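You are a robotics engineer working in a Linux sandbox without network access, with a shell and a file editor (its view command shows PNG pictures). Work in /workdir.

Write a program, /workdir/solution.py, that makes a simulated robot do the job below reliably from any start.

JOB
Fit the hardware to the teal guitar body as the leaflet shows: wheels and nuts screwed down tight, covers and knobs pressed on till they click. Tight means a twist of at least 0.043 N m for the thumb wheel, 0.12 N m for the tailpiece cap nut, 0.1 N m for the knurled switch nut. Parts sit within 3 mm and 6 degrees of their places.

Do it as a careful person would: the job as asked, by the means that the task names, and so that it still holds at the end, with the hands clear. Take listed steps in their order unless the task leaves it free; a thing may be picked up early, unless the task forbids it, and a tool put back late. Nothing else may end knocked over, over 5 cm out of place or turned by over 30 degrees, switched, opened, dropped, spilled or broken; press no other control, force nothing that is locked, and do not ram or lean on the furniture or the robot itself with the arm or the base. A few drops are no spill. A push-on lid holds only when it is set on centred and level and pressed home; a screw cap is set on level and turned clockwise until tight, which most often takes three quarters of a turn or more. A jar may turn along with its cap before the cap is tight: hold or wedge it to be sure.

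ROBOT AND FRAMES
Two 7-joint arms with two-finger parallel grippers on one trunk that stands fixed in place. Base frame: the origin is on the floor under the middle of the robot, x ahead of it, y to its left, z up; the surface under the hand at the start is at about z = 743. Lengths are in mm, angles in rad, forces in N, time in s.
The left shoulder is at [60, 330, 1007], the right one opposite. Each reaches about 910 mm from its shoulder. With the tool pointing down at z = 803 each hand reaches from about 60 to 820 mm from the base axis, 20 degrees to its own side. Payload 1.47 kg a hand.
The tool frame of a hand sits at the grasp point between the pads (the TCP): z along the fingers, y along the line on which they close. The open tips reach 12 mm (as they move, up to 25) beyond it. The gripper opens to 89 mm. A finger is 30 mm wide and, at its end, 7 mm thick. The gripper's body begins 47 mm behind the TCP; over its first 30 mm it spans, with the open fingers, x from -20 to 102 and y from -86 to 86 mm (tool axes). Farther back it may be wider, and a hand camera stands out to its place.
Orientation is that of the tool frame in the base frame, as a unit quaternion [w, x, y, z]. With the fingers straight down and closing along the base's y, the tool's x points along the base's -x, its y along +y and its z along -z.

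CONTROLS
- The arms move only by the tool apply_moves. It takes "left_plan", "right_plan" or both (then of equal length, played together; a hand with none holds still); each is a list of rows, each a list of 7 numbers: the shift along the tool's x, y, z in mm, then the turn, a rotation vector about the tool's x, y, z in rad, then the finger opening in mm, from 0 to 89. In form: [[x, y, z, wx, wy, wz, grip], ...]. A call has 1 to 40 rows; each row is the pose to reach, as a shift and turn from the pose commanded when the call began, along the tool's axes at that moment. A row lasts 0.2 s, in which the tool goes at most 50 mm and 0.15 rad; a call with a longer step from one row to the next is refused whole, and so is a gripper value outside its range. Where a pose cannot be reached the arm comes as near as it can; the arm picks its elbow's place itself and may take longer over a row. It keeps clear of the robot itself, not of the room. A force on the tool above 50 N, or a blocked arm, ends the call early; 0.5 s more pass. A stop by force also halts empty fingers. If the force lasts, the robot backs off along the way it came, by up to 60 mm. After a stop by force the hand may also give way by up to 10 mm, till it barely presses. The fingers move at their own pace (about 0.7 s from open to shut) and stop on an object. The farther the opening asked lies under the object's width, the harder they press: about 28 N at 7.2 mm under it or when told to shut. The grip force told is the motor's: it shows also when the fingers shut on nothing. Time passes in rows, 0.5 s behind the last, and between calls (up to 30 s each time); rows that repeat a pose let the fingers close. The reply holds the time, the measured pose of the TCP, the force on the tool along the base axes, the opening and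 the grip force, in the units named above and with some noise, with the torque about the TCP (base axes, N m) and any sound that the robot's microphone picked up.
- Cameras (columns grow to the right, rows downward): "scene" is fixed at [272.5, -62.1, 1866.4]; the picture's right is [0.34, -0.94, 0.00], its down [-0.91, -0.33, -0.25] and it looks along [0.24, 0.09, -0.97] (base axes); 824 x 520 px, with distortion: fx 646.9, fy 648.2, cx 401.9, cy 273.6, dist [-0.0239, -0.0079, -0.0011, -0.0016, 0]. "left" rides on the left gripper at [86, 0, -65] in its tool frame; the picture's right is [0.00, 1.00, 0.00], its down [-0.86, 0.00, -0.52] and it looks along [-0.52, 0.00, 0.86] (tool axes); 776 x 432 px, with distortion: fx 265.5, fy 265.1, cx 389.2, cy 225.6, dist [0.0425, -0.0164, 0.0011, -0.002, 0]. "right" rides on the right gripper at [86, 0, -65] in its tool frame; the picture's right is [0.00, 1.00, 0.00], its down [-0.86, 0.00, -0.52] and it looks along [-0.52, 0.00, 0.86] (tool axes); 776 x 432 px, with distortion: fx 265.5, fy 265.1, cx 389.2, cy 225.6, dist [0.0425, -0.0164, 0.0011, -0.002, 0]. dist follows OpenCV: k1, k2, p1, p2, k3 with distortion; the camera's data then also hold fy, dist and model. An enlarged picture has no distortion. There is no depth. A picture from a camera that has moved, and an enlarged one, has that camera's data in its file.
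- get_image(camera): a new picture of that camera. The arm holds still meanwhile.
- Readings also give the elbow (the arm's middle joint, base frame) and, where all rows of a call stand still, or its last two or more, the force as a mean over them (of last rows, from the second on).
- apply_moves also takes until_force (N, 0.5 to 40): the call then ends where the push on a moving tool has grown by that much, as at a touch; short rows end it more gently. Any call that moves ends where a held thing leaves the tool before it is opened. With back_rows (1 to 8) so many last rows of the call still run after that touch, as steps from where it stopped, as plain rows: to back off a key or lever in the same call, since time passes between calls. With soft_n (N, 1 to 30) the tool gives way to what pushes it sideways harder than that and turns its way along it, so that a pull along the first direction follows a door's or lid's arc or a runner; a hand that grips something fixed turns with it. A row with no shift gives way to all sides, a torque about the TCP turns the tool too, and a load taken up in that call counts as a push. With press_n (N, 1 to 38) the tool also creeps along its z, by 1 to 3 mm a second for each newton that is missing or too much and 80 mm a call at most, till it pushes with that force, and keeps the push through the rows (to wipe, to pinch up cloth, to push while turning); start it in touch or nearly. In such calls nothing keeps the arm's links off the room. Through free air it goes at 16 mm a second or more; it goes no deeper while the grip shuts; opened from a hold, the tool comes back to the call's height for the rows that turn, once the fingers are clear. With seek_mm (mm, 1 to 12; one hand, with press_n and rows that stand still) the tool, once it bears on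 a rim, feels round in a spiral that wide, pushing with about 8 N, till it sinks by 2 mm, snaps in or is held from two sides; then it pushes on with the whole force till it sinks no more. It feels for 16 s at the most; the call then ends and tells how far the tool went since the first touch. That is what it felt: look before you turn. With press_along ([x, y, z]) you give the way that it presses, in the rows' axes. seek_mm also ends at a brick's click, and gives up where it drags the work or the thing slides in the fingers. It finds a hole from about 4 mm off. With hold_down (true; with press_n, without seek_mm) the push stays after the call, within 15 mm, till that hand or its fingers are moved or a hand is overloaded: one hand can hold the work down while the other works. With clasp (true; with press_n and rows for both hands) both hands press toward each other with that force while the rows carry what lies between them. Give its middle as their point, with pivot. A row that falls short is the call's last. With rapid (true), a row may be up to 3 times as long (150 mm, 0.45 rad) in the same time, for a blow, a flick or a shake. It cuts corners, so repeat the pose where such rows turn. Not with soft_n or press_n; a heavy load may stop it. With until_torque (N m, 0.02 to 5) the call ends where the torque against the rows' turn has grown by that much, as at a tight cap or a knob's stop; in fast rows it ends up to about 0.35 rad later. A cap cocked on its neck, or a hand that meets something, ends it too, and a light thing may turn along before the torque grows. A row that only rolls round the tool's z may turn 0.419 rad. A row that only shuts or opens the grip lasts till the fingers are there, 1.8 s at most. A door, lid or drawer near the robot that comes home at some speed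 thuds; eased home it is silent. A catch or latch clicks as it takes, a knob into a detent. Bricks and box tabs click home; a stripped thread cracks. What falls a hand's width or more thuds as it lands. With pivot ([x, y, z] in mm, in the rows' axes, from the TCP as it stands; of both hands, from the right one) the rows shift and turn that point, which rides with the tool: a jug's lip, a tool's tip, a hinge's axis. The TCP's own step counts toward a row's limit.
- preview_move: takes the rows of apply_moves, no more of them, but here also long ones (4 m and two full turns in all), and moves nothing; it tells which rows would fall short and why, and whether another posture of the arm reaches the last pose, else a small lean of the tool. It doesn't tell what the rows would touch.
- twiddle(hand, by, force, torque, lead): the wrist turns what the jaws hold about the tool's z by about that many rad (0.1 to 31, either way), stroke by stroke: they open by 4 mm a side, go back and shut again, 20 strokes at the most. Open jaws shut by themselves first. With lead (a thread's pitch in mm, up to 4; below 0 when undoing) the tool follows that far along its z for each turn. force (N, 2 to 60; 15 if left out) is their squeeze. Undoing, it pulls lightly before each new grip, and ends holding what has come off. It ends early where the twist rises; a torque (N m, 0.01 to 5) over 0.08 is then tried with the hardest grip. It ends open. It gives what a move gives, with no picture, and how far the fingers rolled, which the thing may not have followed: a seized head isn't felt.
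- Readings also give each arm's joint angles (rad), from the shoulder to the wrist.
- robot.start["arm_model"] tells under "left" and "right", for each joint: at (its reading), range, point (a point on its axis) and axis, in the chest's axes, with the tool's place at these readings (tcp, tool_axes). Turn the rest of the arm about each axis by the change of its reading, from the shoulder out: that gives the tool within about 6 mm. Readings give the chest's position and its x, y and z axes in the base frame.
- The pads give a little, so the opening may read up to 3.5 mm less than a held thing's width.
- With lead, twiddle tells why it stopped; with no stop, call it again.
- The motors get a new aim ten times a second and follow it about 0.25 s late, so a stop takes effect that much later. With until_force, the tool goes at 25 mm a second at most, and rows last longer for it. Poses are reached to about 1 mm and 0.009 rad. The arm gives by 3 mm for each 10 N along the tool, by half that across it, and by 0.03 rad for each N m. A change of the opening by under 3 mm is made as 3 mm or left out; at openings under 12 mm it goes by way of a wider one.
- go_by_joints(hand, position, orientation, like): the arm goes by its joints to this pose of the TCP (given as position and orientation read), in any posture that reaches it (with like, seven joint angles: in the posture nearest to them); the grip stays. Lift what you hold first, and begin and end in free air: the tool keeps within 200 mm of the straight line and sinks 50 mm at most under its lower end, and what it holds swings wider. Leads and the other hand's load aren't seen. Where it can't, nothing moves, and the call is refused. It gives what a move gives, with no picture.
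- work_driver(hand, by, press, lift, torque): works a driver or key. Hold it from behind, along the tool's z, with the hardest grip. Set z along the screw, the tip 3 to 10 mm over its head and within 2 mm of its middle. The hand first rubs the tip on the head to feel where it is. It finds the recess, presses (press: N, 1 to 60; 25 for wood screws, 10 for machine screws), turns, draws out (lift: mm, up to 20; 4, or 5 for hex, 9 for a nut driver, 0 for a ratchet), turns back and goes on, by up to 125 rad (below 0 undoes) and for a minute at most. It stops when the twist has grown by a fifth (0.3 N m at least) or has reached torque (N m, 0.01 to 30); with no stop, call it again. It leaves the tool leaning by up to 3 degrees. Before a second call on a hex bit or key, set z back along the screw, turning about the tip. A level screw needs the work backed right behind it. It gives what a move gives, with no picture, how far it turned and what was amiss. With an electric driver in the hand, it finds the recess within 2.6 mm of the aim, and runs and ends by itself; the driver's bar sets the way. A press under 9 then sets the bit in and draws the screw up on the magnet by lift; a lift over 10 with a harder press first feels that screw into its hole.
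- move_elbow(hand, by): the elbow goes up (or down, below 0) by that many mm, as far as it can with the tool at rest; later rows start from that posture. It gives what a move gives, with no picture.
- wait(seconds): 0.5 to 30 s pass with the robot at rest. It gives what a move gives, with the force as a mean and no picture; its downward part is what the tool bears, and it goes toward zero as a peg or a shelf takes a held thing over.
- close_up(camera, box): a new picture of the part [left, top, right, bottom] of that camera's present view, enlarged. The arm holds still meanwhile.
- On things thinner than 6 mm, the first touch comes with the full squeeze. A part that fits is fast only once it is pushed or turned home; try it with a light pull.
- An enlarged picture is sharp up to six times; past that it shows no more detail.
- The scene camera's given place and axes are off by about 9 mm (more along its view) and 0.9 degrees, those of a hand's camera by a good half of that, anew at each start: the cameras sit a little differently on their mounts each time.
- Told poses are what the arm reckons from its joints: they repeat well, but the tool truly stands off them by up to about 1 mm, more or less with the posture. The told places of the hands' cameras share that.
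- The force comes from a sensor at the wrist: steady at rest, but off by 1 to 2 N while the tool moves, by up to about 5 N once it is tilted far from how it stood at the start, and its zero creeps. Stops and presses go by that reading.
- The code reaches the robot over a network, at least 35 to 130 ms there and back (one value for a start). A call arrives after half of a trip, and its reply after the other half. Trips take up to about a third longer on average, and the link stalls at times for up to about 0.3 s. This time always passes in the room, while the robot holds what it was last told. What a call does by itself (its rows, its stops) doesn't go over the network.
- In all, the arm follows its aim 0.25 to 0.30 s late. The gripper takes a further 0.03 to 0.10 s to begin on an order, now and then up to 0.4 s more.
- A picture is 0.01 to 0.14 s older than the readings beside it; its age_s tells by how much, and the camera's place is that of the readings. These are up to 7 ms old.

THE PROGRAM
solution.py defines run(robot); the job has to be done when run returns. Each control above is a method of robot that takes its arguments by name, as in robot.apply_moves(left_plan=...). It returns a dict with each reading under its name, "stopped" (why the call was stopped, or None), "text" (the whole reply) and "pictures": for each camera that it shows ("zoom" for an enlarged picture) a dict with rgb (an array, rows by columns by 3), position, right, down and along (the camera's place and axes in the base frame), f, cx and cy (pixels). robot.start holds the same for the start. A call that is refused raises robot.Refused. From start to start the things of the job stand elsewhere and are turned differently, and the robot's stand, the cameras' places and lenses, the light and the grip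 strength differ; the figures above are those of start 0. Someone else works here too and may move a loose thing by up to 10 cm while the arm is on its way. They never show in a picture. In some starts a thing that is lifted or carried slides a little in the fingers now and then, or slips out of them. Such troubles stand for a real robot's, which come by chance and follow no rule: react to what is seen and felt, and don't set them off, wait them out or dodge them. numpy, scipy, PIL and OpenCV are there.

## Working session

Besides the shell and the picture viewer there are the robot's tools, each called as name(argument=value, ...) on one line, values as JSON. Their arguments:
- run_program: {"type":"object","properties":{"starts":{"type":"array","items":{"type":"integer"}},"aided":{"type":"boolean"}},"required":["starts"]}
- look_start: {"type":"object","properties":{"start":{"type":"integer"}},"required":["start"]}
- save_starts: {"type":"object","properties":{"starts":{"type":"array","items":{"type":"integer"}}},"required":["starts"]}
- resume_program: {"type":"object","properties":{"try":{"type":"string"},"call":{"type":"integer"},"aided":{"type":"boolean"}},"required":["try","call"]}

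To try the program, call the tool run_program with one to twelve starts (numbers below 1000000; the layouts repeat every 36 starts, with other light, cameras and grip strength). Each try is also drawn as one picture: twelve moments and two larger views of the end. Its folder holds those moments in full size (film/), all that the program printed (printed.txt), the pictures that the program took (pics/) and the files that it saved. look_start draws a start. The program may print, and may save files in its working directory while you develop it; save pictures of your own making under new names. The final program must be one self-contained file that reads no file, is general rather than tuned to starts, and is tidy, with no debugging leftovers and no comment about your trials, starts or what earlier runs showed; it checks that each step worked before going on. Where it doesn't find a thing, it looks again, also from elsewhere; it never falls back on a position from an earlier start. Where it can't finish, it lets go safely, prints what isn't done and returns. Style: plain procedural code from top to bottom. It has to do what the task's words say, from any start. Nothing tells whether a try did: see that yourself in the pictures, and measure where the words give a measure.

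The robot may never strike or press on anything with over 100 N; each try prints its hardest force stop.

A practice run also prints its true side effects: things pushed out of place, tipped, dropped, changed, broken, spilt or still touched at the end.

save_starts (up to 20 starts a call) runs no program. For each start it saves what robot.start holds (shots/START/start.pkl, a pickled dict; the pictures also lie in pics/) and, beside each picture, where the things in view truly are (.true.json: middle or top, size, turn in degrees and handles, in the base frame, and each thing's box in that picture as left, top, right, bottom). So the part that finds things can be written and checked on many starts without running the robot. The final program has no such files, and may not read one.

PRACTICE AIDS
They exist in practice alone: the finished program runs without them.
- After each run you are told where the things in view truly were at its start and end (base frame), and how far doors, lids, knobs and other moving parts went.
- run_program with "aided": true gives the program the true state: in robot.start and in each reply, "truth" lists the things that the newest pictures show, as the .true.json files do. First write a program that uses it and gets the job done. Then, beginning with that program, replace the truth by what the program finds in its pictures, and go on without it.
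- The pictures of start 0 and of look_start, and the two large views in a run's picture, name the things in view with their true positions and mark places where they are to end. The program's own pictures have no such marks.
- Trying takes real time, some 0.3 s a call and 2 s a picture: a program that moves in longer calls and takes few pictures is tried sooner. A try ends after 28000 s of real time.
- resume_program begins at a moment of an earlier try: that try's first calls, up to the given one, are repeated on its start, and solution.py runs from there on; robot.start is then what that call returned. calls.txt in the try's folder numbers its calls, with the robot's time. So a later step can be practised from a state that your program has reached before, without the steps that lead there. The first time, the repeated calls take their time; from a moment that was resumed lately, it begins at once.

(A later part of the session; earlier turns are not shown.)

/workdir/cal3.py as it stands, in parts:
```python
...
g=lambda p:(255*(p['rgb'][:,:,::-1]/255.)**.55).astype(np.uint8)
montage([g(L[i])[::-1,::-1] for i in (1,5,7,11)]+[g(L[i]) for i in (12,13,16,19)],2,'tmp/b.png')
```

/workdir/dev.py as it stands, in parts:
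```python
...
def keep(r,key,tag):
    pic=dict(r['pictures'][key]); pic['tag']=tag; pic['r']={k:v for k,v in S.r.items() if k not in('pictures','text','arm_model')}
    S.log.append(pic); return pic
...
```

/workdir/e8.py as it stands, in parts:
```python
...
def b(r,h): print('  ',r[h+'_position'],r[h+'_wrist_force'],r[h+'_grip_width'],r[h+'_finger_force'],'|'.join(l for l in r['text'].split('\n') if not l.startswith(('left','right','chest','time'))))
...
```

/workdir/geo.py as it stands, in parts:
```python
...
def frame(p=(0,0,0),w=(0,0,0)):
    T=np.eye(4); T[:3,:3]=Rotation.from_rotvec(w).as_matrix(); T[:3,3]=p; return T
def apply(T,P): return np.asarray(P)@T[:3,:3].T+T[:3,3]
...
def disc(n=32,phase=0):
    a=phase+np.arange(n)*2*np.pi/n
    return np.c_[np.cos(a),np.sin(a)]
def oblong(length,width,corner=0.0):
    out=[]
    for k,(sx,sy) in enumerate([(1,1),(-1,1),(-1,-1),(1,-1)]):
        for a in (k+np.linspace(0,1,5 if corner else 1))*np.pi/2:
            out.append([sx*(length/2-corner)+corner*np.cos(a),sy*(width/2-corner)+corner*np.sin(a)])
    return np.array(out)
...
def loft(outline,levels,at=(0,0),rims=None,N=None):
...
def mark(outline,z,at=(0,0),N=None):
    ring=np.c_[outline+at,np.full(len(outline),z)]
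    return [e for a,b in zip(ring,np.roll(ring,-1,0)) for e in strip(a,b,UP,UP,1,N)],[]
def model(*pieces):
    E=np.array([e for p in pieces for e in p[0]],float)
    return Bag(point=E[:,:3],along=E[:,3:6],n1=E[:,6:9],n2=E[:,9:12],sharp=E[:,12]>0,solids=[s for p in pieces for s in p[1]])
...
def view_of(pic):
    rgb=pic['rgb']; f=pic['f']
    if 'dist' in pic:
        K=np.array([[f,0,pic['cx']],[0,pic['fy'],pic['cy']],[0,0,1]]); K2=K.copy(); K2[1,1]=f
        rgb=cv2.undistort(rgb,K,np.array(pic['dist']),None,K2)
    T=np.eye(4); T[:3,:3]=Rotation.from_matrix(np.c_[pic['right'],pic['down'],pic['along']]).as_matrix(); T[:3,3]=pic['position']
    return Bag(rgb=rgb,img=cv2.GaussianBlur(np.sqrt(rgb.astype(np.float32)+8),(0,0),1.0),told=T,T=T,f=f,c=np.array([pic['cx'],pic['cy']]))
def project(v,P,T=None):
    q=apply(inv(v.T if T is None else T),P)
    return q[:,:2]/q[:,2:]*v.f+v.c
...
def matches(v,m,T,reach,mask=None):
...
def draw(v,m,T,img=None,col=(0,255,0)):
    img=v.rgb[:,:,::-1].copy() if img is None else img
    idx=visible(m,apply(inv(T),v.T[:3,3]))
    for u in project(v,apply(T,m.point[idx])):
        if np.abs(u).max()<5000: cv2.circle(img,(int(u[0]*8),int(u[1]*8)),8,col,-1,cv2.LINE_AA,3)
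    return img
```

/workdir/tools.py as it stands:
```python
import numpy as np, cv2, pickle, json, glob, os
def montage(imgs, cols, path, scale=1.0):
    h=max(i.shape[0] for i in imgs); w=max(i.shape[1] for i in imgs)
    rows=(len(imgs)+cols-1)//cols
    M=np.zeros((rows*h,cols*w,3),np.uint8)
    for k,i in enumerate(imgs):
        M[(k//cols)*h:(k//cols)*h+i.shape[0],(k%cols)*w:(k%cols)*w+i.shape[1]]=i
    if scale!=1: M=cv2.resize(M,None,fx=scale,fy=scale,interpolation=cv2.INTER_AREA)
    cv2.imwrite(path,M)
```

View /workdir/tmp/a.png

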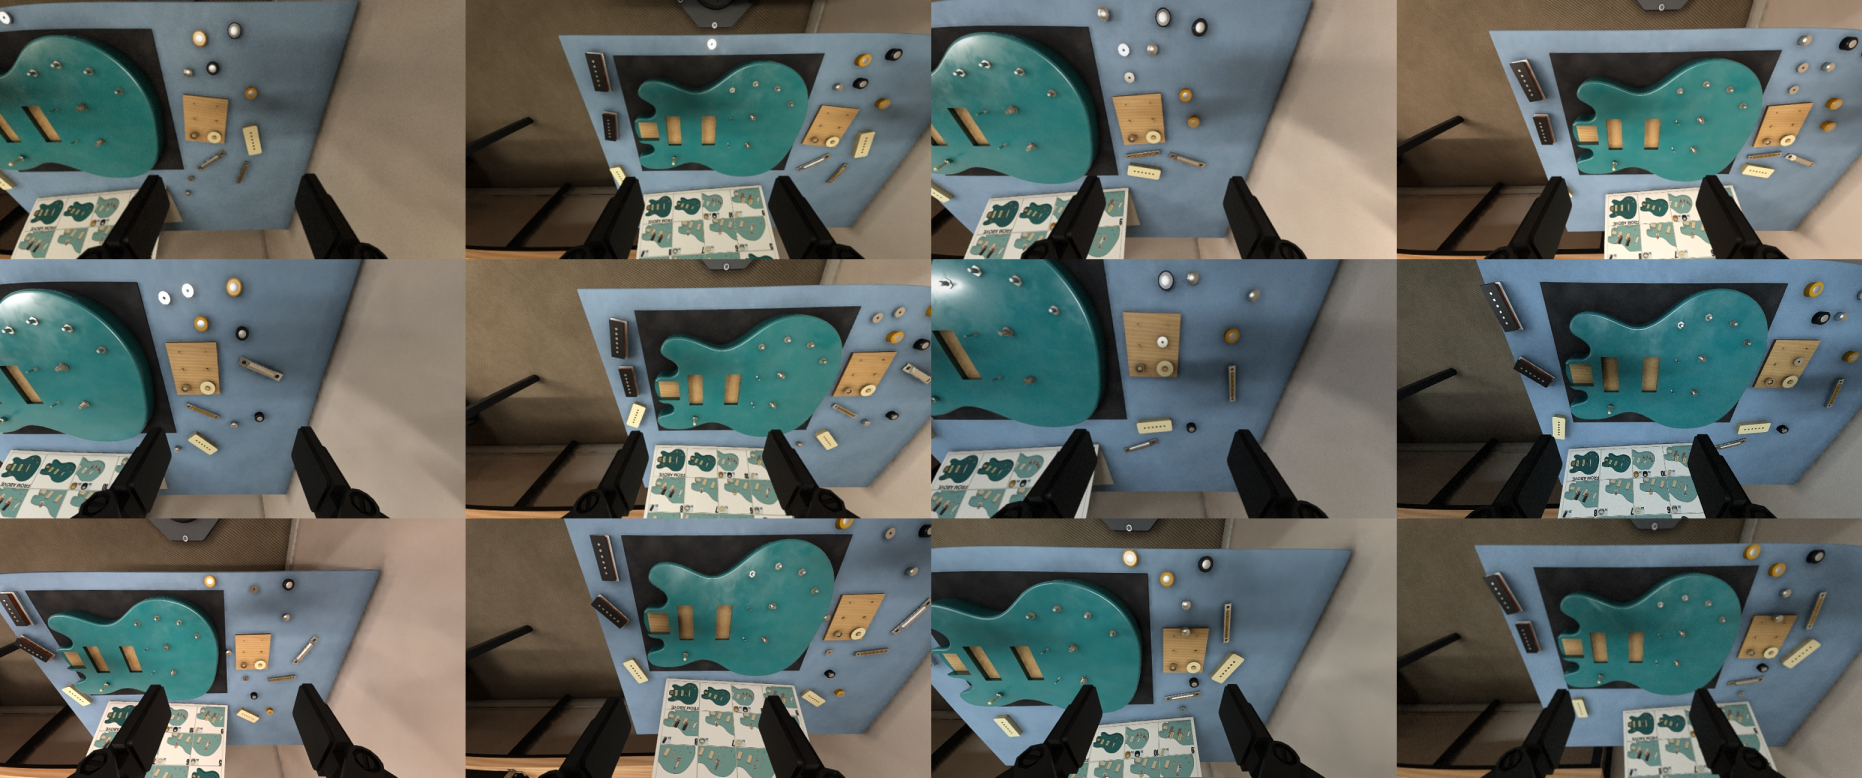

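```bash
cd /workdir && cat > lay.py <<'EOF'
from tools import *
def layout(s):
    out={}
    for f in glob.glob(f'shots/{s}/pics/*.true.json'):
        d=json.load(open(f)); d=d if isinstance(d,list) else d.get('things',d)
        for t in d: out[(t['name'],tuple(t['centre']))]=t
    return list(out.values())
if __name__=='__main__':
  SH={'L':np.array([60,330]),'R':np.array([60,-330])}
  for s in range(20):
    T=layout(s); msg=[]
    for t in T:
        c=np.array(t['centre']); h=min(SH,key=lambda h:np.linalg.norm(c[:2]-SH[h])); d=c[:2]-SH[h]; r=np.linalg.norm(d)
        a=(t['yaw']+90-np.degrees(np.arctan2(d[1],d[0]))+90)%180-90
        if r>690 or r<240 or t['tilt'] or c[1]>420 or (t['foot_top_z'][0]>741 and 'switch' not in t['name']): msg.append(f"{t['name'].split()[-1]}{c.astype(int).tolist()} r{r:.0f}"+(f" a{a:.0f}" if t['size'][1]>50 else '')+(f" tilt{t['tilt']}" if t['tilt'] else ''))
    print(s,len(T),'; '.join(msg))
EOF
python3 lay.py
```

```text
0 16 nut[759, 183, 747] r714
1 16 wheel[485, 179, 751] r451
2 16 cover[737, 158, 747] r699 a89
3 16 cover[766, -402, 747] r710 a31
4 16 
5 16 cover[749, 257, 747] r693 a48; nut[772, 178, 747] r728
6 16 pickup[287, -392, 751] r235 a-2; cover[728, 149, 747] r692 a35; nut[379, 196, 755] r346; knob[273, 281, 747] r219
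7 16 cover[758, 221, 747] r706 a-39; wheel[421, 292, 751] r363
8 16 tailpiece[756, 163, 746] r716 a-54; wheel[468, 224, 752] r422 tilt5
9 16 cover[786, 390, 747] r728 a-54; nut[551, 429, 747] r501; knob[481, 435, 747] r434
10 16 cover[821, 198, 747] r772 a7; wheel[680, 14, 743] r696
11 16 nut[749, 194, 747] r702
12 16 pickup[295, -377, 751] r240 a15; knob[280, 239, 747] r238
13 16 tailpiece[541, 469, 746] r501 a-43; cover[823, 311, 747] r763 a56; nut[539, 242, 749] r487 tilt12; knob[801, 393, 747] r744
14 16 cover[801, 292, 747] r742 a-53
15 16 pickup[396, -278, 752] r340 a70 tilt2; cover[767, 366, 747] r708 a78; nut[770, 226, 747] r718; knob[445, 464, 747] r408
16 16 pickup[257, -342, 751] r197 a-82; nut[293, 332, 747] r233; knob[248, 250, 747] r204; knob[408, 436, 747] r364
17 16 nut[790, 300, 747] r731; wheel[461, 421, 743] r411
18 16 wheel[775, 167, 743] r733
19 16 wheel[729, 14, 743] r740; nut[477, 211, 755] r434; cover[791, -306, 747] r731 a3
```

```bash
cd /workdir && cat cal2.py && python3 -c "
from tools import *
L=pickle.load(open('runs/009_start0/log.pkl','rb'))
g=lambda i,b:(255*(L[i]['rgb'][b[1]:b[3],b[0]:b[2],::-1]/255.)**.7).astype(np.uint8)
montage([cv2.resize(x,None,fx=2,fy=2,interpolation=cv2.INTER_CUBIC) for x in [g(32,(170,120,640,330)),g(35,(140,120,610,330)),g(15,(220,130,690,340)),g(29,(200,110,670,380))]],2,'tmp/a.png')
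"
```

```text
from geo import *
from tools import *
import sys
L=pickle.load(open('runs/006_start0/log.pkl','rb'))
idx=[i for i,p in enumerate(L) if p['tag'] not in('wide','leaf') and not p['tag'].startswith('finger')]
V={i:view_of(L[i]) for i in idx}
times=sorted(set(L[i]['r']['time'] for i in idx))
D=dict(cl=86.5,cw=36,cd=88.5,cz=-10,postx=37,posty=52,studx=41.3,study=103.5,p0x=-105,p0y=48.5,p1x=-118,p1y=97,p2x=-107.5,p2y=147,p3x=-72,p3y=186.2,swx=84,swy=-99,
 pr=2,ph=6.5,pr2=1.8,ph2=17,pr3=.75,ph3=18.5, fr=7,fh=1.5,fr2=6.3,fh2=2.2,sr=4,sh=14,sr2=3,sh2=17, hr=6.5,hh=1.5,hr2=6,hh2=2,qr=3,qh=10,qr2=1.8,qh2=11.5, br=6,bh=7,br2=4.3,bh2=9,tr=3.5,th=33,tr2=1.5,th2=36,tz=27)
for k in ('l','r'):
    for j in range(6): D[f'm{k}{j}']=[-5.4,-2.2,.4,.014,.001,.002][j] if k=='r' else 0
D.update({f'mw{j}':0 for j in range(6)}); D.update(bx=492,by=-69.2,bz=786.5,brx=0,bry=0,brz=0.005)
for t in range(len(times)):
    for j in range(6): D[f'e{t}_{j}']=0
try: D.update(pickle.load(open('tmp/cal2.pkl','rb')))
except: pass
C=disc(32)
def build(tag,d):
    d=Bag(**d)
    if 'cav' in tag: return model(mark(oblong(d.cl,d.cw),0,(0,0),12),mark(oblong(d.cl,d.cw),0,(0,-d.cd),12))
    if 'post' in tag: return model(loft(C,[(d.pr,0),(d.pr,d.ph),(d.pr2,d.ph+.2),(d.pr2,d.ph2),(d.pr3,d.ph3)],(d.postx*(2*int(tag[-1])-1),d.posty),rims=(0,2,3,4),N=1))
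    if 'stud' in tag: return model(loft(C,[(d.fr,0),(d.fr,d.fh),(d.fr2,d.fh2)],(d.studx*(2*int(tag[-1])-1),d.study),rims=(1,2),N=1),loft(C,[(d.sr,d.fh2),(d.sr,d.sh),(d.sr2,d.sh2)],(d.studx*(2*int(tag[-1])-1),d.study),rims=(2,),N=1))
    if 'pot' in tag:
        at=(getattr(d,f'p{tag[-1]}x'),getattr(d,f'p{tag[-1]}y'))
        return model(loft(disc(6),[(d.hr,0),(d.hr,d.hh),(d.hr2,d.hh2)],at,rims=(1,),N=5),loft(C,[(d.qr,d.hh2),(d.qr,d.qh),(d.qr2,d.qh2)],at,rims=(1,),N=1))
    return model(loft(C,[(d.br,0),(d.br,d.bh),(d.br2,d.bh2)],(d.swx,d.swy),rims=(1,2),N=1),loft(C,[(2,d.bh2),(2,d.tz-10),(d.tr,d.tz),(d.tr,d.th),(d.tr2,d.th2)],(d.swx,d.swy),rims=(3,),N=1))
def cam(i,d):
    k='r' if i<62 else 'l'; m=[d[f'm{k}{j}'] for j in range(6)]; e=[d[f'e{times.index(L[i]["r"]["time"])}_{j}'] for j in range(6)]
    W=frame([490,-70,786])@frame([d[f'mw{j}'] for j in range(3)],[d[f'mw{j}'] for j in range(3,6)])@frame([-490,70,-786]) if k=='l' else np.eye(4)
    return W@V[i].told@frame(m[:3],m[3:])@frame(e[:3],e[3:])
def body(d): return frame([d['bx'],d['by'],d['bz']],[d['brx'],d['bry'],d['brz']])
def step(free,reach,use,grow=None):
    Ms={t:build(t,D) for t in set(L[i]['tag'] for i in use)}; K={}
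    for i in use:
        V[i].T=cam(i,D); k=matches(V[i],Ms[L[i]['tag']],body(D),int(reach*(1 if V[i].f>1000 else .5))+1)
        if k is not None: K[i]=k
    cache={}
    geo=[k for k in D if k[0] not in 'me' and k not in('bx','by','bz','brx','bry','brz')]
    def res(x):
        d=dict(D); d.update(zip(free,x)); key=tuple(d[k] for k in geo)
        if key not in cache: cache[key]={t:build(t,d) for t in Ms}
        B=body(d)
        r=[((project(V[i],apply(B,cache[key][L[i]['tag']].point[k.idx]),cam(i,d))-k.uv)*k.n).sum(1)*k.w for i,k in K.items()]
        return np.concatenate(r),np.array([d[k]/(.03 if int(k[-1])<3 else .0001)*.3 for k in d if k[0]=='e']+[(d['bz']-786.5)*50,d['brx']*1e3,d['bry']*1e3]+[d['m'+h+str(j)]*(.02 if j<3 else 10) for h in 'lr' for j in range(6)]+[d[f'mw{j}']*(30 if j==2 else .2 if j<2 else 100) for j in range(6)])
    x=np.array([D[k] for k in free],float); r0,p0=res(x)
    J=[];P=[]
    for j in range(len(x)):
        y=x.copy(); y[j]+=1e-5; r,p=res(y); J.append((r-r0)/1e-5); P.append((p-p0)/1e-5)
    J=np.array(J).T; P=np.array(P).T; dx=np.zeros(len(x))
    for it in range(15):
        w=1/(1+((r0+J@dx)/max(.7,reach/6))**2)
        dx=-np.linalg.solve(J.T@(J*w[:,None])+P.T@P+1e-1*np.eye(len(x)),J.T@(w*r0)+P.T@p0)
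    D.update(zip(free,x+dx)); print(reach,len(r0),np.median(np.abs(r0+J@dx)).round(3),(np.abs(r0+J@dx)<1).mean().round(3))
mr=[f'mr{j}' for j in range(6)]; ml=[f'ml{j}' for j in range(6)]; bp=['bx','by','bz','brx','bry','brz']; ee=[k for k in D if k[0]=='e']
lay='cl cw cd postx posty studx study p0x p0y p1x p1y p2x p2y p3x p3y swx swy'.split()
mw=[f'mw{j}' for j in range(6)]
dims=[k for k in D if k not in mr+ml+mw+bp+ee+lay+['cz']]
def show(ids,path):
    montage([draw(V[i],build(L[i]['tag'],D),body(D)) for i in ids if V[i].__setattr__('T',cam(i,D)) is None],3,path,.7)
if __name__=='__main__':
    cav=[i for i in idx if 'cav' in L[i]['tag']]
    for r in (40,30,20,10,5): step(mr+bp+['cl','cw','cd'],r,[i for i in cav if i<62])
    for r in (80,60,40,30,20,10,5): step(ml,r,[i for i in cav if i>=62])
    for r in (10,5): step(ml+mr+bp+['cl','cw','cd'],r,cav)
    print({k:round(D[k],4) for k in mr+ml+bp+lay[:3]})
    show([1,3,5,8,49,52,63,65,69,70,77,101],'tmp/a.png')
    pickle.dump(D,open('tmp/cal2.pkl','wb'))
```

View /workdir/tmp/a.png

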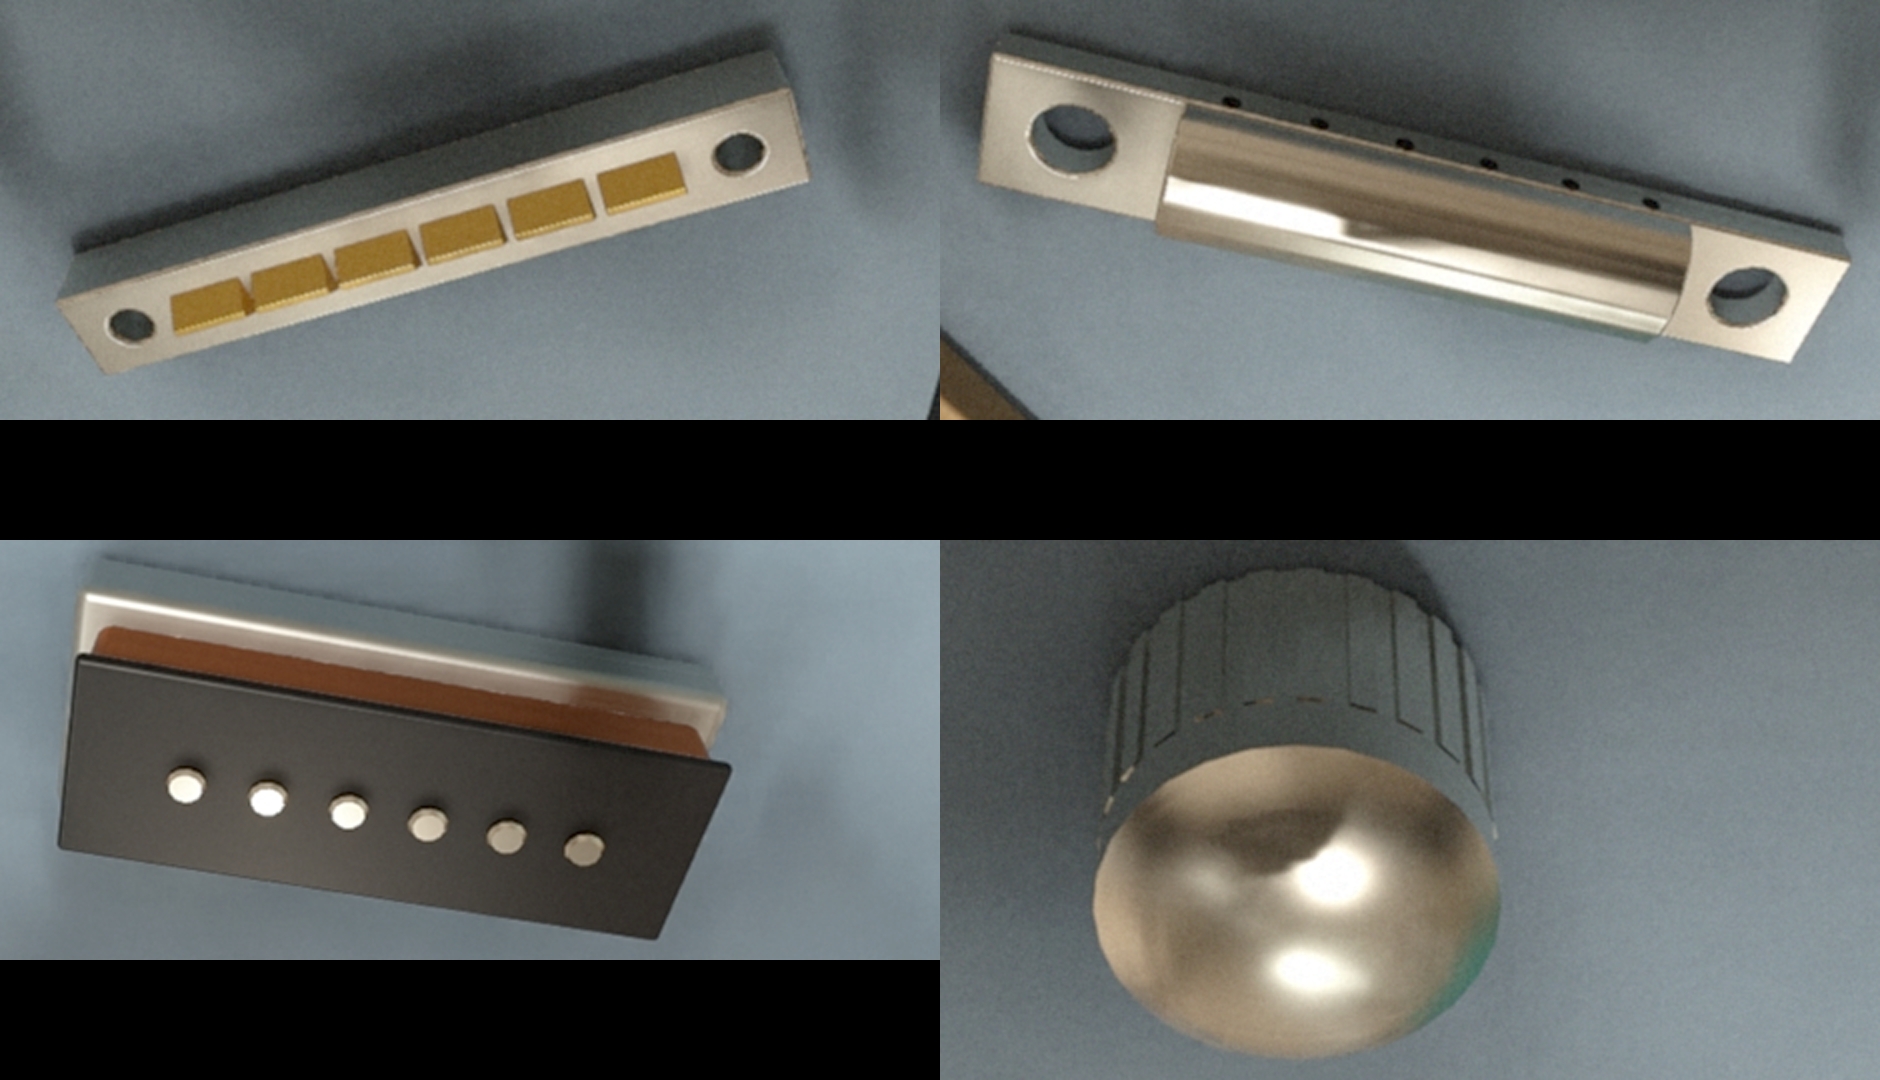

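```bash
cd /workdir && cat > dims.py <<'EOF'
from geo import *
from tools import *
L=pickle.load(open('runs/009_start0/log.pkl','rb'))
D0=pickle.load(open('tmp/cal5.pkl','rb'))
def view(i):
    v=view_of(L[i]); k='r' if i<17 else 'l'; m=[D0[f'm{k}{j}'] for j in range(6)]
    v.T=v.told@frame(m[:3],m[3:]); return v
C=disc(32)
def box(l,w,z0,z1,at=(0,0),c=0,rims=None): return loft(oblong(l,w,c),[(1,z0),(1,z1)],at,rims=rims,N=6)
def join(*p): return model(*p)
B={
'thumb wheel':(dict(r=9.3,h=7,q=2.2),lambda d:join(loft(C,[(d.r,0),(d.r,d.h)],N=1),mark(C*d.q,d.h,N=1))),
'tailpiece cap nut':(dict(r=8.2,h=12,r2=8.4),lambda d:join(loft(C,[(d.r2,0),(d.r,d.h)],N=1))),
'knurled switch nut':(dict(r=9.8,h=6,q=6.2),lambda d:join(loft(C,[(d.r,0),(d.r,d.h)],N=1),mark(C*d.q,d.h,N=1))),
'switch ring':(dict(r=16.5,h=1.6,q=6.3),lambda d:join(loft(C,[(d.r,0),(d.r,d.h)],N=1),mark(C*d.q,d.h,N=1))),
'gold knob':(dict(r=12.5,h=11.5,r1=12.2,r2=10.2,h2=13.5,q=6.8,h3=13.6),lambda d:join(loft(C,[(d.r,0),(d.r1,d.h),(d.r2,d.h2)],rims=(0,1),N=1),mark(C*d.q,d.h3,N=1))),
'saddle bridge':(dict(l=88,w=13,h=9,q=2.6,s=37,p=10.4,sl=9,sw=5,sh=12),lambda d:join(box(d.l,d.w,0,d.h),*[mark(C*d.q,d.h,(s*d.s,0),N=1) for s in(-1,1)],*[box(d.sl,d.sw,d.h,d.sh,((k-2.5)*d.p,0),rims=(1,)) for k in range(6)])),
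'tailpiece':(dict(l=102,w=18,h=7,q=4.8,s=41),lambda d:join(box(d.l,d.w,0,d.h),*[mark(C*d.q,d.h,(s*d.s,0),N=1) for s in(-1,1)])),
'soapbar cover':(dict(l=86,w=35,c=5,h=14,q=2.7,p=10),lambda d:join(box(d.l,d.w,0,d.h,c=d.c),*[mark(C*d.q,d.h,((k-2.5)*d.p,0),N=1) for k in range(6)])),
'soapbar pickup':(dict(l=85,w=35,h=9,tl=80,tw=29.5,t0=19,t1=20.5,q=2.2,p=10,ph=22),lambda d:join(box(d.l,d.w,0,d.h),box(d.tl,d.tw,d.t0,d.t1),*[mark(C*d.q,d.ph,((k-2.5)*d.p,0),N=1) for k in range(6)])),
}
B['black knob']=B['gold knob']
out=[]
for name,(D,build) in B.items():
    ids=[i for i,p in enumerate(L) if p['tag']==name]; V=[view(i) for i in ids]; D=dict(D)
    c=V[0].T[:3,3]; t=min([t for t in L[ids[0]]['r'].get('truth',pickle.load(open('shots/0/start.pkl','rb')).get('truth',[])) if t['name']==name] or [t for t in __import__('lay').layout(0) if t['name']==name],key=lambda t:np.linalg.norm(project(V[0],np.array([t['centre']],float))[0]-[388,218]))
    D.update(x=t['centre'][0]+(1 if 'pickup' in name else -1),y=t['centre'][1],z=t['foot_top_z'][0]+.5,yaw=np.radians(t['yaw']+90),rx=0,ry=0)
    pose=lambda d:frame([d['x'],d['y'],d['z']],[d['rx'],d['ry'],0])@frame(w=[0,0,d['yaw']])
    for it,reach in enumerate((24,16,12,8,6,5,4,4,3,3)):
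        free=['x','y','z']+(['yaw'] if t['size'][1]>50 else [])+([k for k in B[name][0]] if it>2 else [])
        m=build(Bag(**D)); K=[matches(v,m,pose(D),max(3,int(reach*v.f/1400))) for v in V]
        def res(x):
            d=dict(D); d.update(zip(free,x)); m=build(Bag(**d))
            return np.concatenate([((project(v,apply(pose(d),m.point[k.idx]))-k.uv)*k.n).sum(1)*k.w for v,k in zip(V,K)]+[[.3*(d[k]-B[name][0][k]) for k in B[name][0]]])
        s=least_squares(res,[D[k] for k in free],loss='cauchy',f_scale=max(.6,reach/6),max_nfev=6); D.update(zip(free,s.x))
    print(name,t['centre'],t['foot_top_z'],{k:round(float(v),2) for k,v in D.items()},np.median(abs(s.fun)).round(2))
    out+=[draw(v,build(Bag(**D)),pose(D),(255*(v.rgb[:,:,::-1]/255.)**.7).astype(np.uint8).copy()) for v in V[:2]]
montage(out,4,'tmp/a.png',.62)
EOF
time python3 dims.py
```

```text
thumb wheel [697.0, 200.0, 743.0] [740.0, 747.0] {'r': 9.26, 'h': 6.66, 'q': 2.2, 'x': 696.7, 'y': 200.37, 'z': 741.65, 'yaw': 2.55, 'rx': 0.0, 'ry': 0.0} 0.47
tailpiece cap nut [391.0, 240.0, 747.0] [740.0, 755.0] {'r': 8.52, 'h': 13.06, 'r2': 8.25, 'x': 391.25, 'y': 240.5, 'z': 741.1, 'yaw': 4.54, 'rx': 0.0, 'ry': 0.0} 0.59
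knurled switch nut [537.0, 233.0, 756.0] [753.0, 759.0] {'r': 9.55, 'h': 6.19, 'q': 6.31, 'x': 536.72, 'y': 233.24, 'z': 754.06, 'yaw': -0.12, 'rx': 0.0, 'ry': 0.0} 0.45
switch ring [543.0, 283.0, 756.0] [755.0, 757.0] {'r': 16.56, 'h': 1.7, 'q': 6.38, 'x': 542.4, 'y': 282.94, 'z': 756.27, 'yaw': -0.12, 'rx': 0.0, 'ry': 0.0} 0.44
gold knob [434.0, 370.0, 747.0] [740.0, 754.0] {'r': 12.58, 'h': 12.19, 'r1': 12.47, 'r2': 10.2, 'h2': 13.5, 'q': 7.06, 'h3': 13.83, 'x': 433.4, 'y': 370.41, 'z': 741.42, 'yaw': 2.71, 'rx': 0.0, 'ry': 0.0} 0.46
saddle bridge [675.0, 356.0, 746.0] [740.0, 752.0] {'l': 87.42, 'w': 12.77, 'h': 8.66, 'q': 2.57, 's': 36.87, 'p': 10.24, 'sl': 9.28, 'sw': 4.37, 'sh': 10.96, 'x': 674.33, 'y': 356.51, 'z': 741.23, 'yaw': -0.29, 'rx': 0.0, 'ry': 0.0} 0.39
tailpiece [629.0, 266.0, 746.0] [740.0, 752.0] {'l': 101.88, 'w': 17.88, 'h': 6.57, 'q': 4.65, 's': 40.95, 'x': 628.75, 'y': 266.56, 'z': 739.31, 'yaw': -0.93, 'rx': 0.0, 'ry': 0.0} 0.5
soapbar cover [556.0, 380.0, 747.0] [740.0, 754.0] {'l': 86.08, 'w': 35.23, 'c': 5.08, 'h': 13.95, 'q': 2.44, 'p': 10.0, 'x': 556.21, 'y': 379.73, 'z': 741.03, 'yaw': 0.23, 'rx': 0.0, 'ry': 0.0} 0.27
soapbar pickup [491.0, -335.0, 751.0] [740.0, 762.0] {'l': 84.07, 'w': 33.16, 'h': 7.22, 'tl': 80.1, 'tw': 28.96, 't0': 20.59, 't1': 20.68, 'q': 2.35, 'p': 10.03, 'ph': 22.99, 'x': 492.77, 'y': -335.34, 'z': 741.17, 'yaw': -0.2, 'rx': 0.0, 'ry': 0.0} 0.29
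black knob [322.0, 335.0, 747.0] [740.0, 754.0] {'r': 12.3, 'h': 12.69, 'r1': 12.44, 'r2': 10.2, 'h2': 13.5, 'q': 7.07, 'h3': 14.37, 'x': 321.45, 'y': 334.66, 'z': 740.68, 'yaw': 1.97, 'rx': 0.0, 'ry': 0.0} 0.45
real	0m22.036s
user	0m30.124s
sys	0m0.128s
```

View /workdir/tmp/a.png

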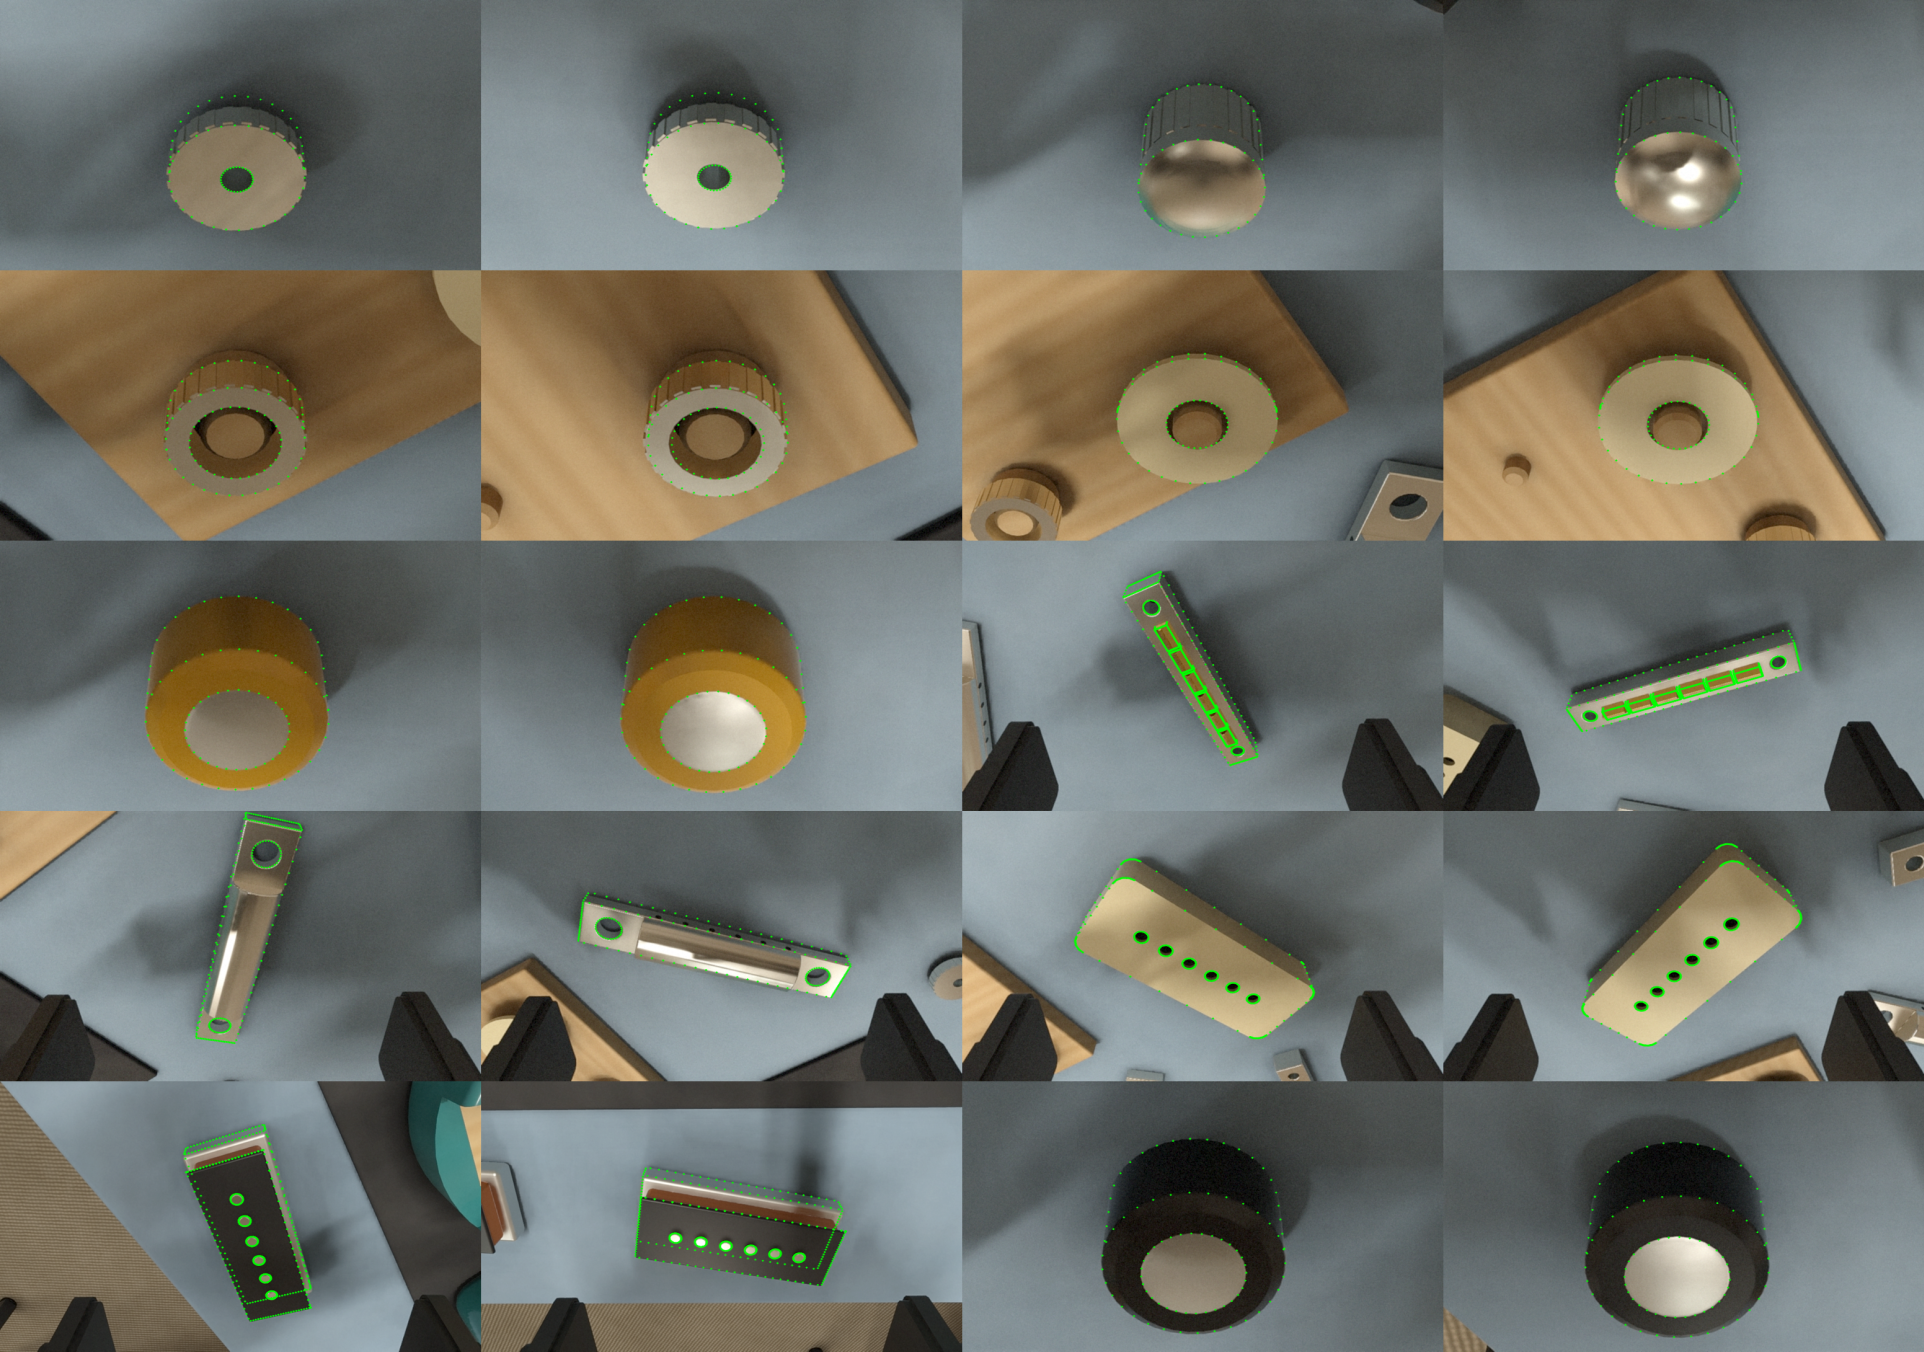

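```bash
cd /workdir
cat > outl.py <<'EOF'
from geo import *
from tools import *
D0=pickle.load(open('tmp/cal5.pkl','rb'))
L=pickle.load(open('runs/006_start0/log.pkl','rb'))
print([(i,p['tag']) for i,p in enumerate(L) if p['tag'] in('wide','leaf')])
def view(p,k):
    v=view_of(p); m=[D0[f'm{k}{j}'] for j in range(6)]; v.T=v.told@frame(m[:3],m[3:]); return v
Bd=frame([D0['bx'],D0['by'],D0['bz']],[D0['brx'],D0['bry'],D0['brz']])
def rect(v,z=0):
    X,Y=np.meshgrid(np.arange(-200,200,.5),np.arange(-240,280,.5),indexing='ij')
    uv=project(v,apply(Bd,np.c_[X.ravel(),Y.ravel(),np.full(X.size,z)])).reshape(*X.shape,2).astype(np.float32)
    return cv2.remap(v.rgb,uv[...,0],uv[...,1],cv2.INTER_LINEAR)
s=pickle.load(open('shots/0/start.pkl','rb'))
v=view(s['pictures']['right'],'r'); im=rect(v)
hsv=cv2.cvtColor(im,cv2.COLOR_RGB2HSV); mask=((hsv[...,0]>72)&(hsv[...,0]<98)&(hsv[...,1]>70)).astype(np.uint8)
mask=cv2.morphologyEx(mask,cv2.MORPH_OPEN,np.ones((5,5),np.uint8))
c=max(cv2.findContours(mask,cv2.RETR_EXTERNAL,cv2.CHAIN_APPROX_NONE)[0],key=cv2.contourArea)
a=cv2.approxPolyDP(c,2.4,True)[:,0]
print(len(a),[(int(round(p[1]/2-200)),int(round(p[0]/2-240))) for p in a])
o=(255*(im[:,:,::-1]/255.)**.7).astype(np.uint8).copy(); cv2.polylines(o,[a],True,(0,0,255),1)
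for x in range(0,800,100): cv2.line(o,(0,x),(12,x),(0,255,255)); cv2.putText(o,str(x//2-200),(14,x+5),0,.5,(0,255,255))
for y in range(80,1040,100): cv2.line(o,(y,0),(y,12),(0,255,255)); cv2.putText(o,str(y//2-240),(y-10,28),0,.5,(0,255,255))
cv2.imwrite('tmp/a.png',o)
montage([p['rgb'][:,:,::-1] for p in L if p['tag'] in('wide','leaf')][:12],3,'tmp/b.png',.8)
EOF
python3 outl.py
```

```text
[(0, 'wide'), (10, 'wide'), (19, 'wide'), (27, 'wide'), (36, 'wide'), (43, 'wide'), (55, 'leaf'), (56, 'leaf'), (57, 'leaf'), (58, 'leaf'), (59, 'leaf'), (60, 'leaf'), (61, 'leaf'), (62, 'wide'), (72, 'wide'), (81, 'wide'), (89, 'wide'), (98, 'wide'), (104, 'wide')]
69 [(-89, 222), (-121, 202), (-140, 180), (-154, 154), (-164, 113), (-164, 88), (-161, 72), (-156, 58), (-148, 42), (-120, 2), (-113, -12), (-110, -26), (-110, -38), (-114, -54), (-118, -62), (-118, -64), (-126, -82), (-132, -104), (-130, -128), (-122, -148), (-112, -158), (-107, -159), (-106, -156), (-104, -158), (-106, -158), (-106, -160), (-93, -162), (-88, -158), (-75, -139), (-62, -131), (-58, -130), (-54, -134), (-52, -161), (-49, -166), (-33, -184), (-14, -188), (-1, -188), (16, -183), (30, -184), (37, -178), (42, -158), (46, -154), (50, -157), (52, -169), (56, -176), (74, -187), (80, -194), (94, -197), (113, -194), (118, -188), (124, -176), (128, -158), (130, -143), (125, -112), (106, -63), (104, -40), (117, -7), (130, 10), (134, 21), (146, 42), (156, 68), (159, 97), (158, 126), (150, 158), (131, 188), (100, 208), (67, 222), (-16, 232), (-52, 230)]
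```

View /workdir/tmp/a.png

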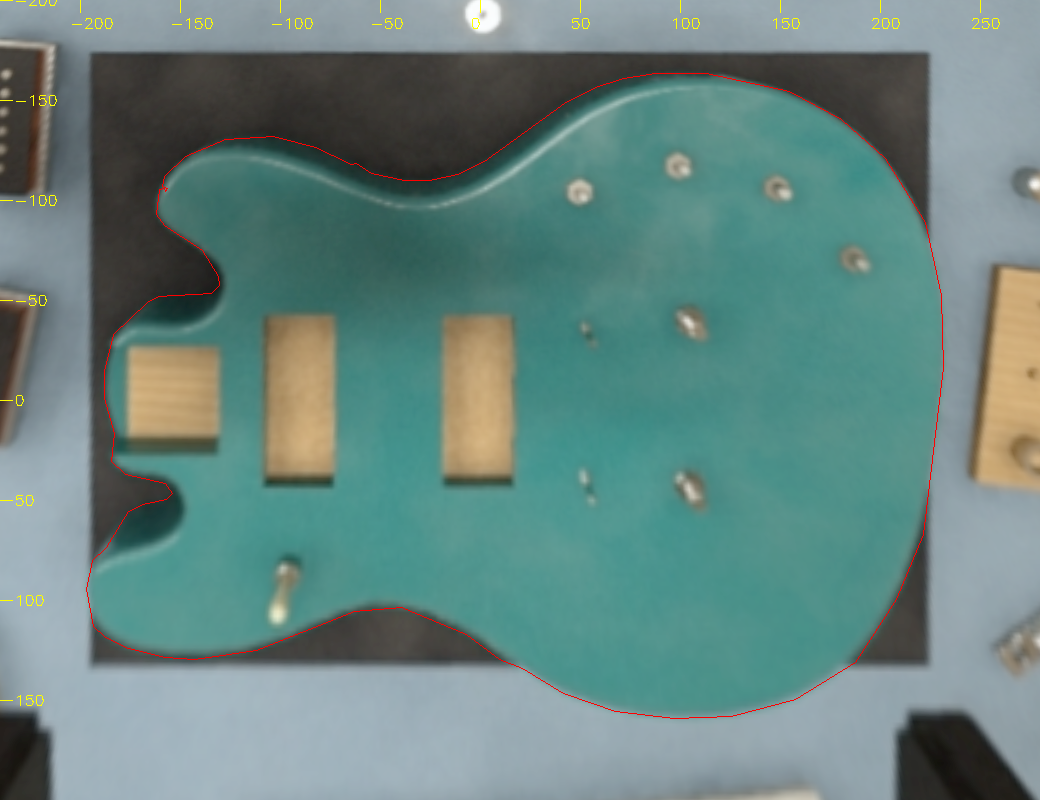

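```bash
cd /workdir && cat > outl2.py <<'EOF'
from geo import *
from tools import *
D0=pickle.load(open('tmp/cal5.pkl','rb'))
def view(p,k):
    v=view_of(p); m=[D0[f'm{k}{j}'] for j in range(6)]; v.T=v.told@frame(m[:3],m[3:]); return v
def rect(v,z,x0,x1,y0,y1,s,g):
    X,Y=np.meshgrid(np.arange(x0,x1,s),np.arange(y0,y1,s),indexing='ij')
    uv=project(v,np.c_[X.ravel(),Y.ravel(),np.full(X.size,z)]).reshape(*X.shape,2).astype(np.float32)
    o=(255*(cv2.remap(v.rgb,uv[...,0],uv[...,1],cv2.INTER_LINEAR)[:,:,::-1]/255.)**.7).astype(np.uint8).copy()
    for x in range(x0,x1,g): cv2.line(o,(0,int((x-x0)/s)),(12,int((x-x0)/s)),(0,255,255)); cv2.putText(o,str(x),(14,int((x-x0)/s)+5),0,.45,(0,255,255))
    for y in range(y0,y1,g): cv2.line(o,(int((y-y0)/s),0),(int((y-y0)/s),12),(0,255,255)); cv2.putText(o,str(y),(int((y-y0)/s)-10,28),0,.45,(0,255,255))
    return o
if __name__=='__main__':
    s=pickle.load(open('shots/0/start.pkl','rb'))
    L=pickle.load(open('runs/009_start0/log.pkl','rb'))
    a=rect(view(s['pictures']['right'],'r'),743,200,900,-500,700,1.25,100); b=rect(view(s['pictures']['left'],'l'),741,200,1100,-400,800,1.25,100)
    c=rect(view(L[42],'l'),749,420,600,190,340,.3,20); d=rect(view(L[38],'l'),749,420,600,190,340,.3,20)
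    montage([a,b,c,d],2,'tmp/a.png')
    L=pickle.load(open('runs/006_start0/log.pkl','rb'))
    montage([p['rgb'][:,:,::-1] for p in L[55:57]]+[s['pictures']['scene']['rgb'][:,:,::-1]],2,'tmp/b.png')
EOF
python3 outl2.py
```

```text
(no output)
```

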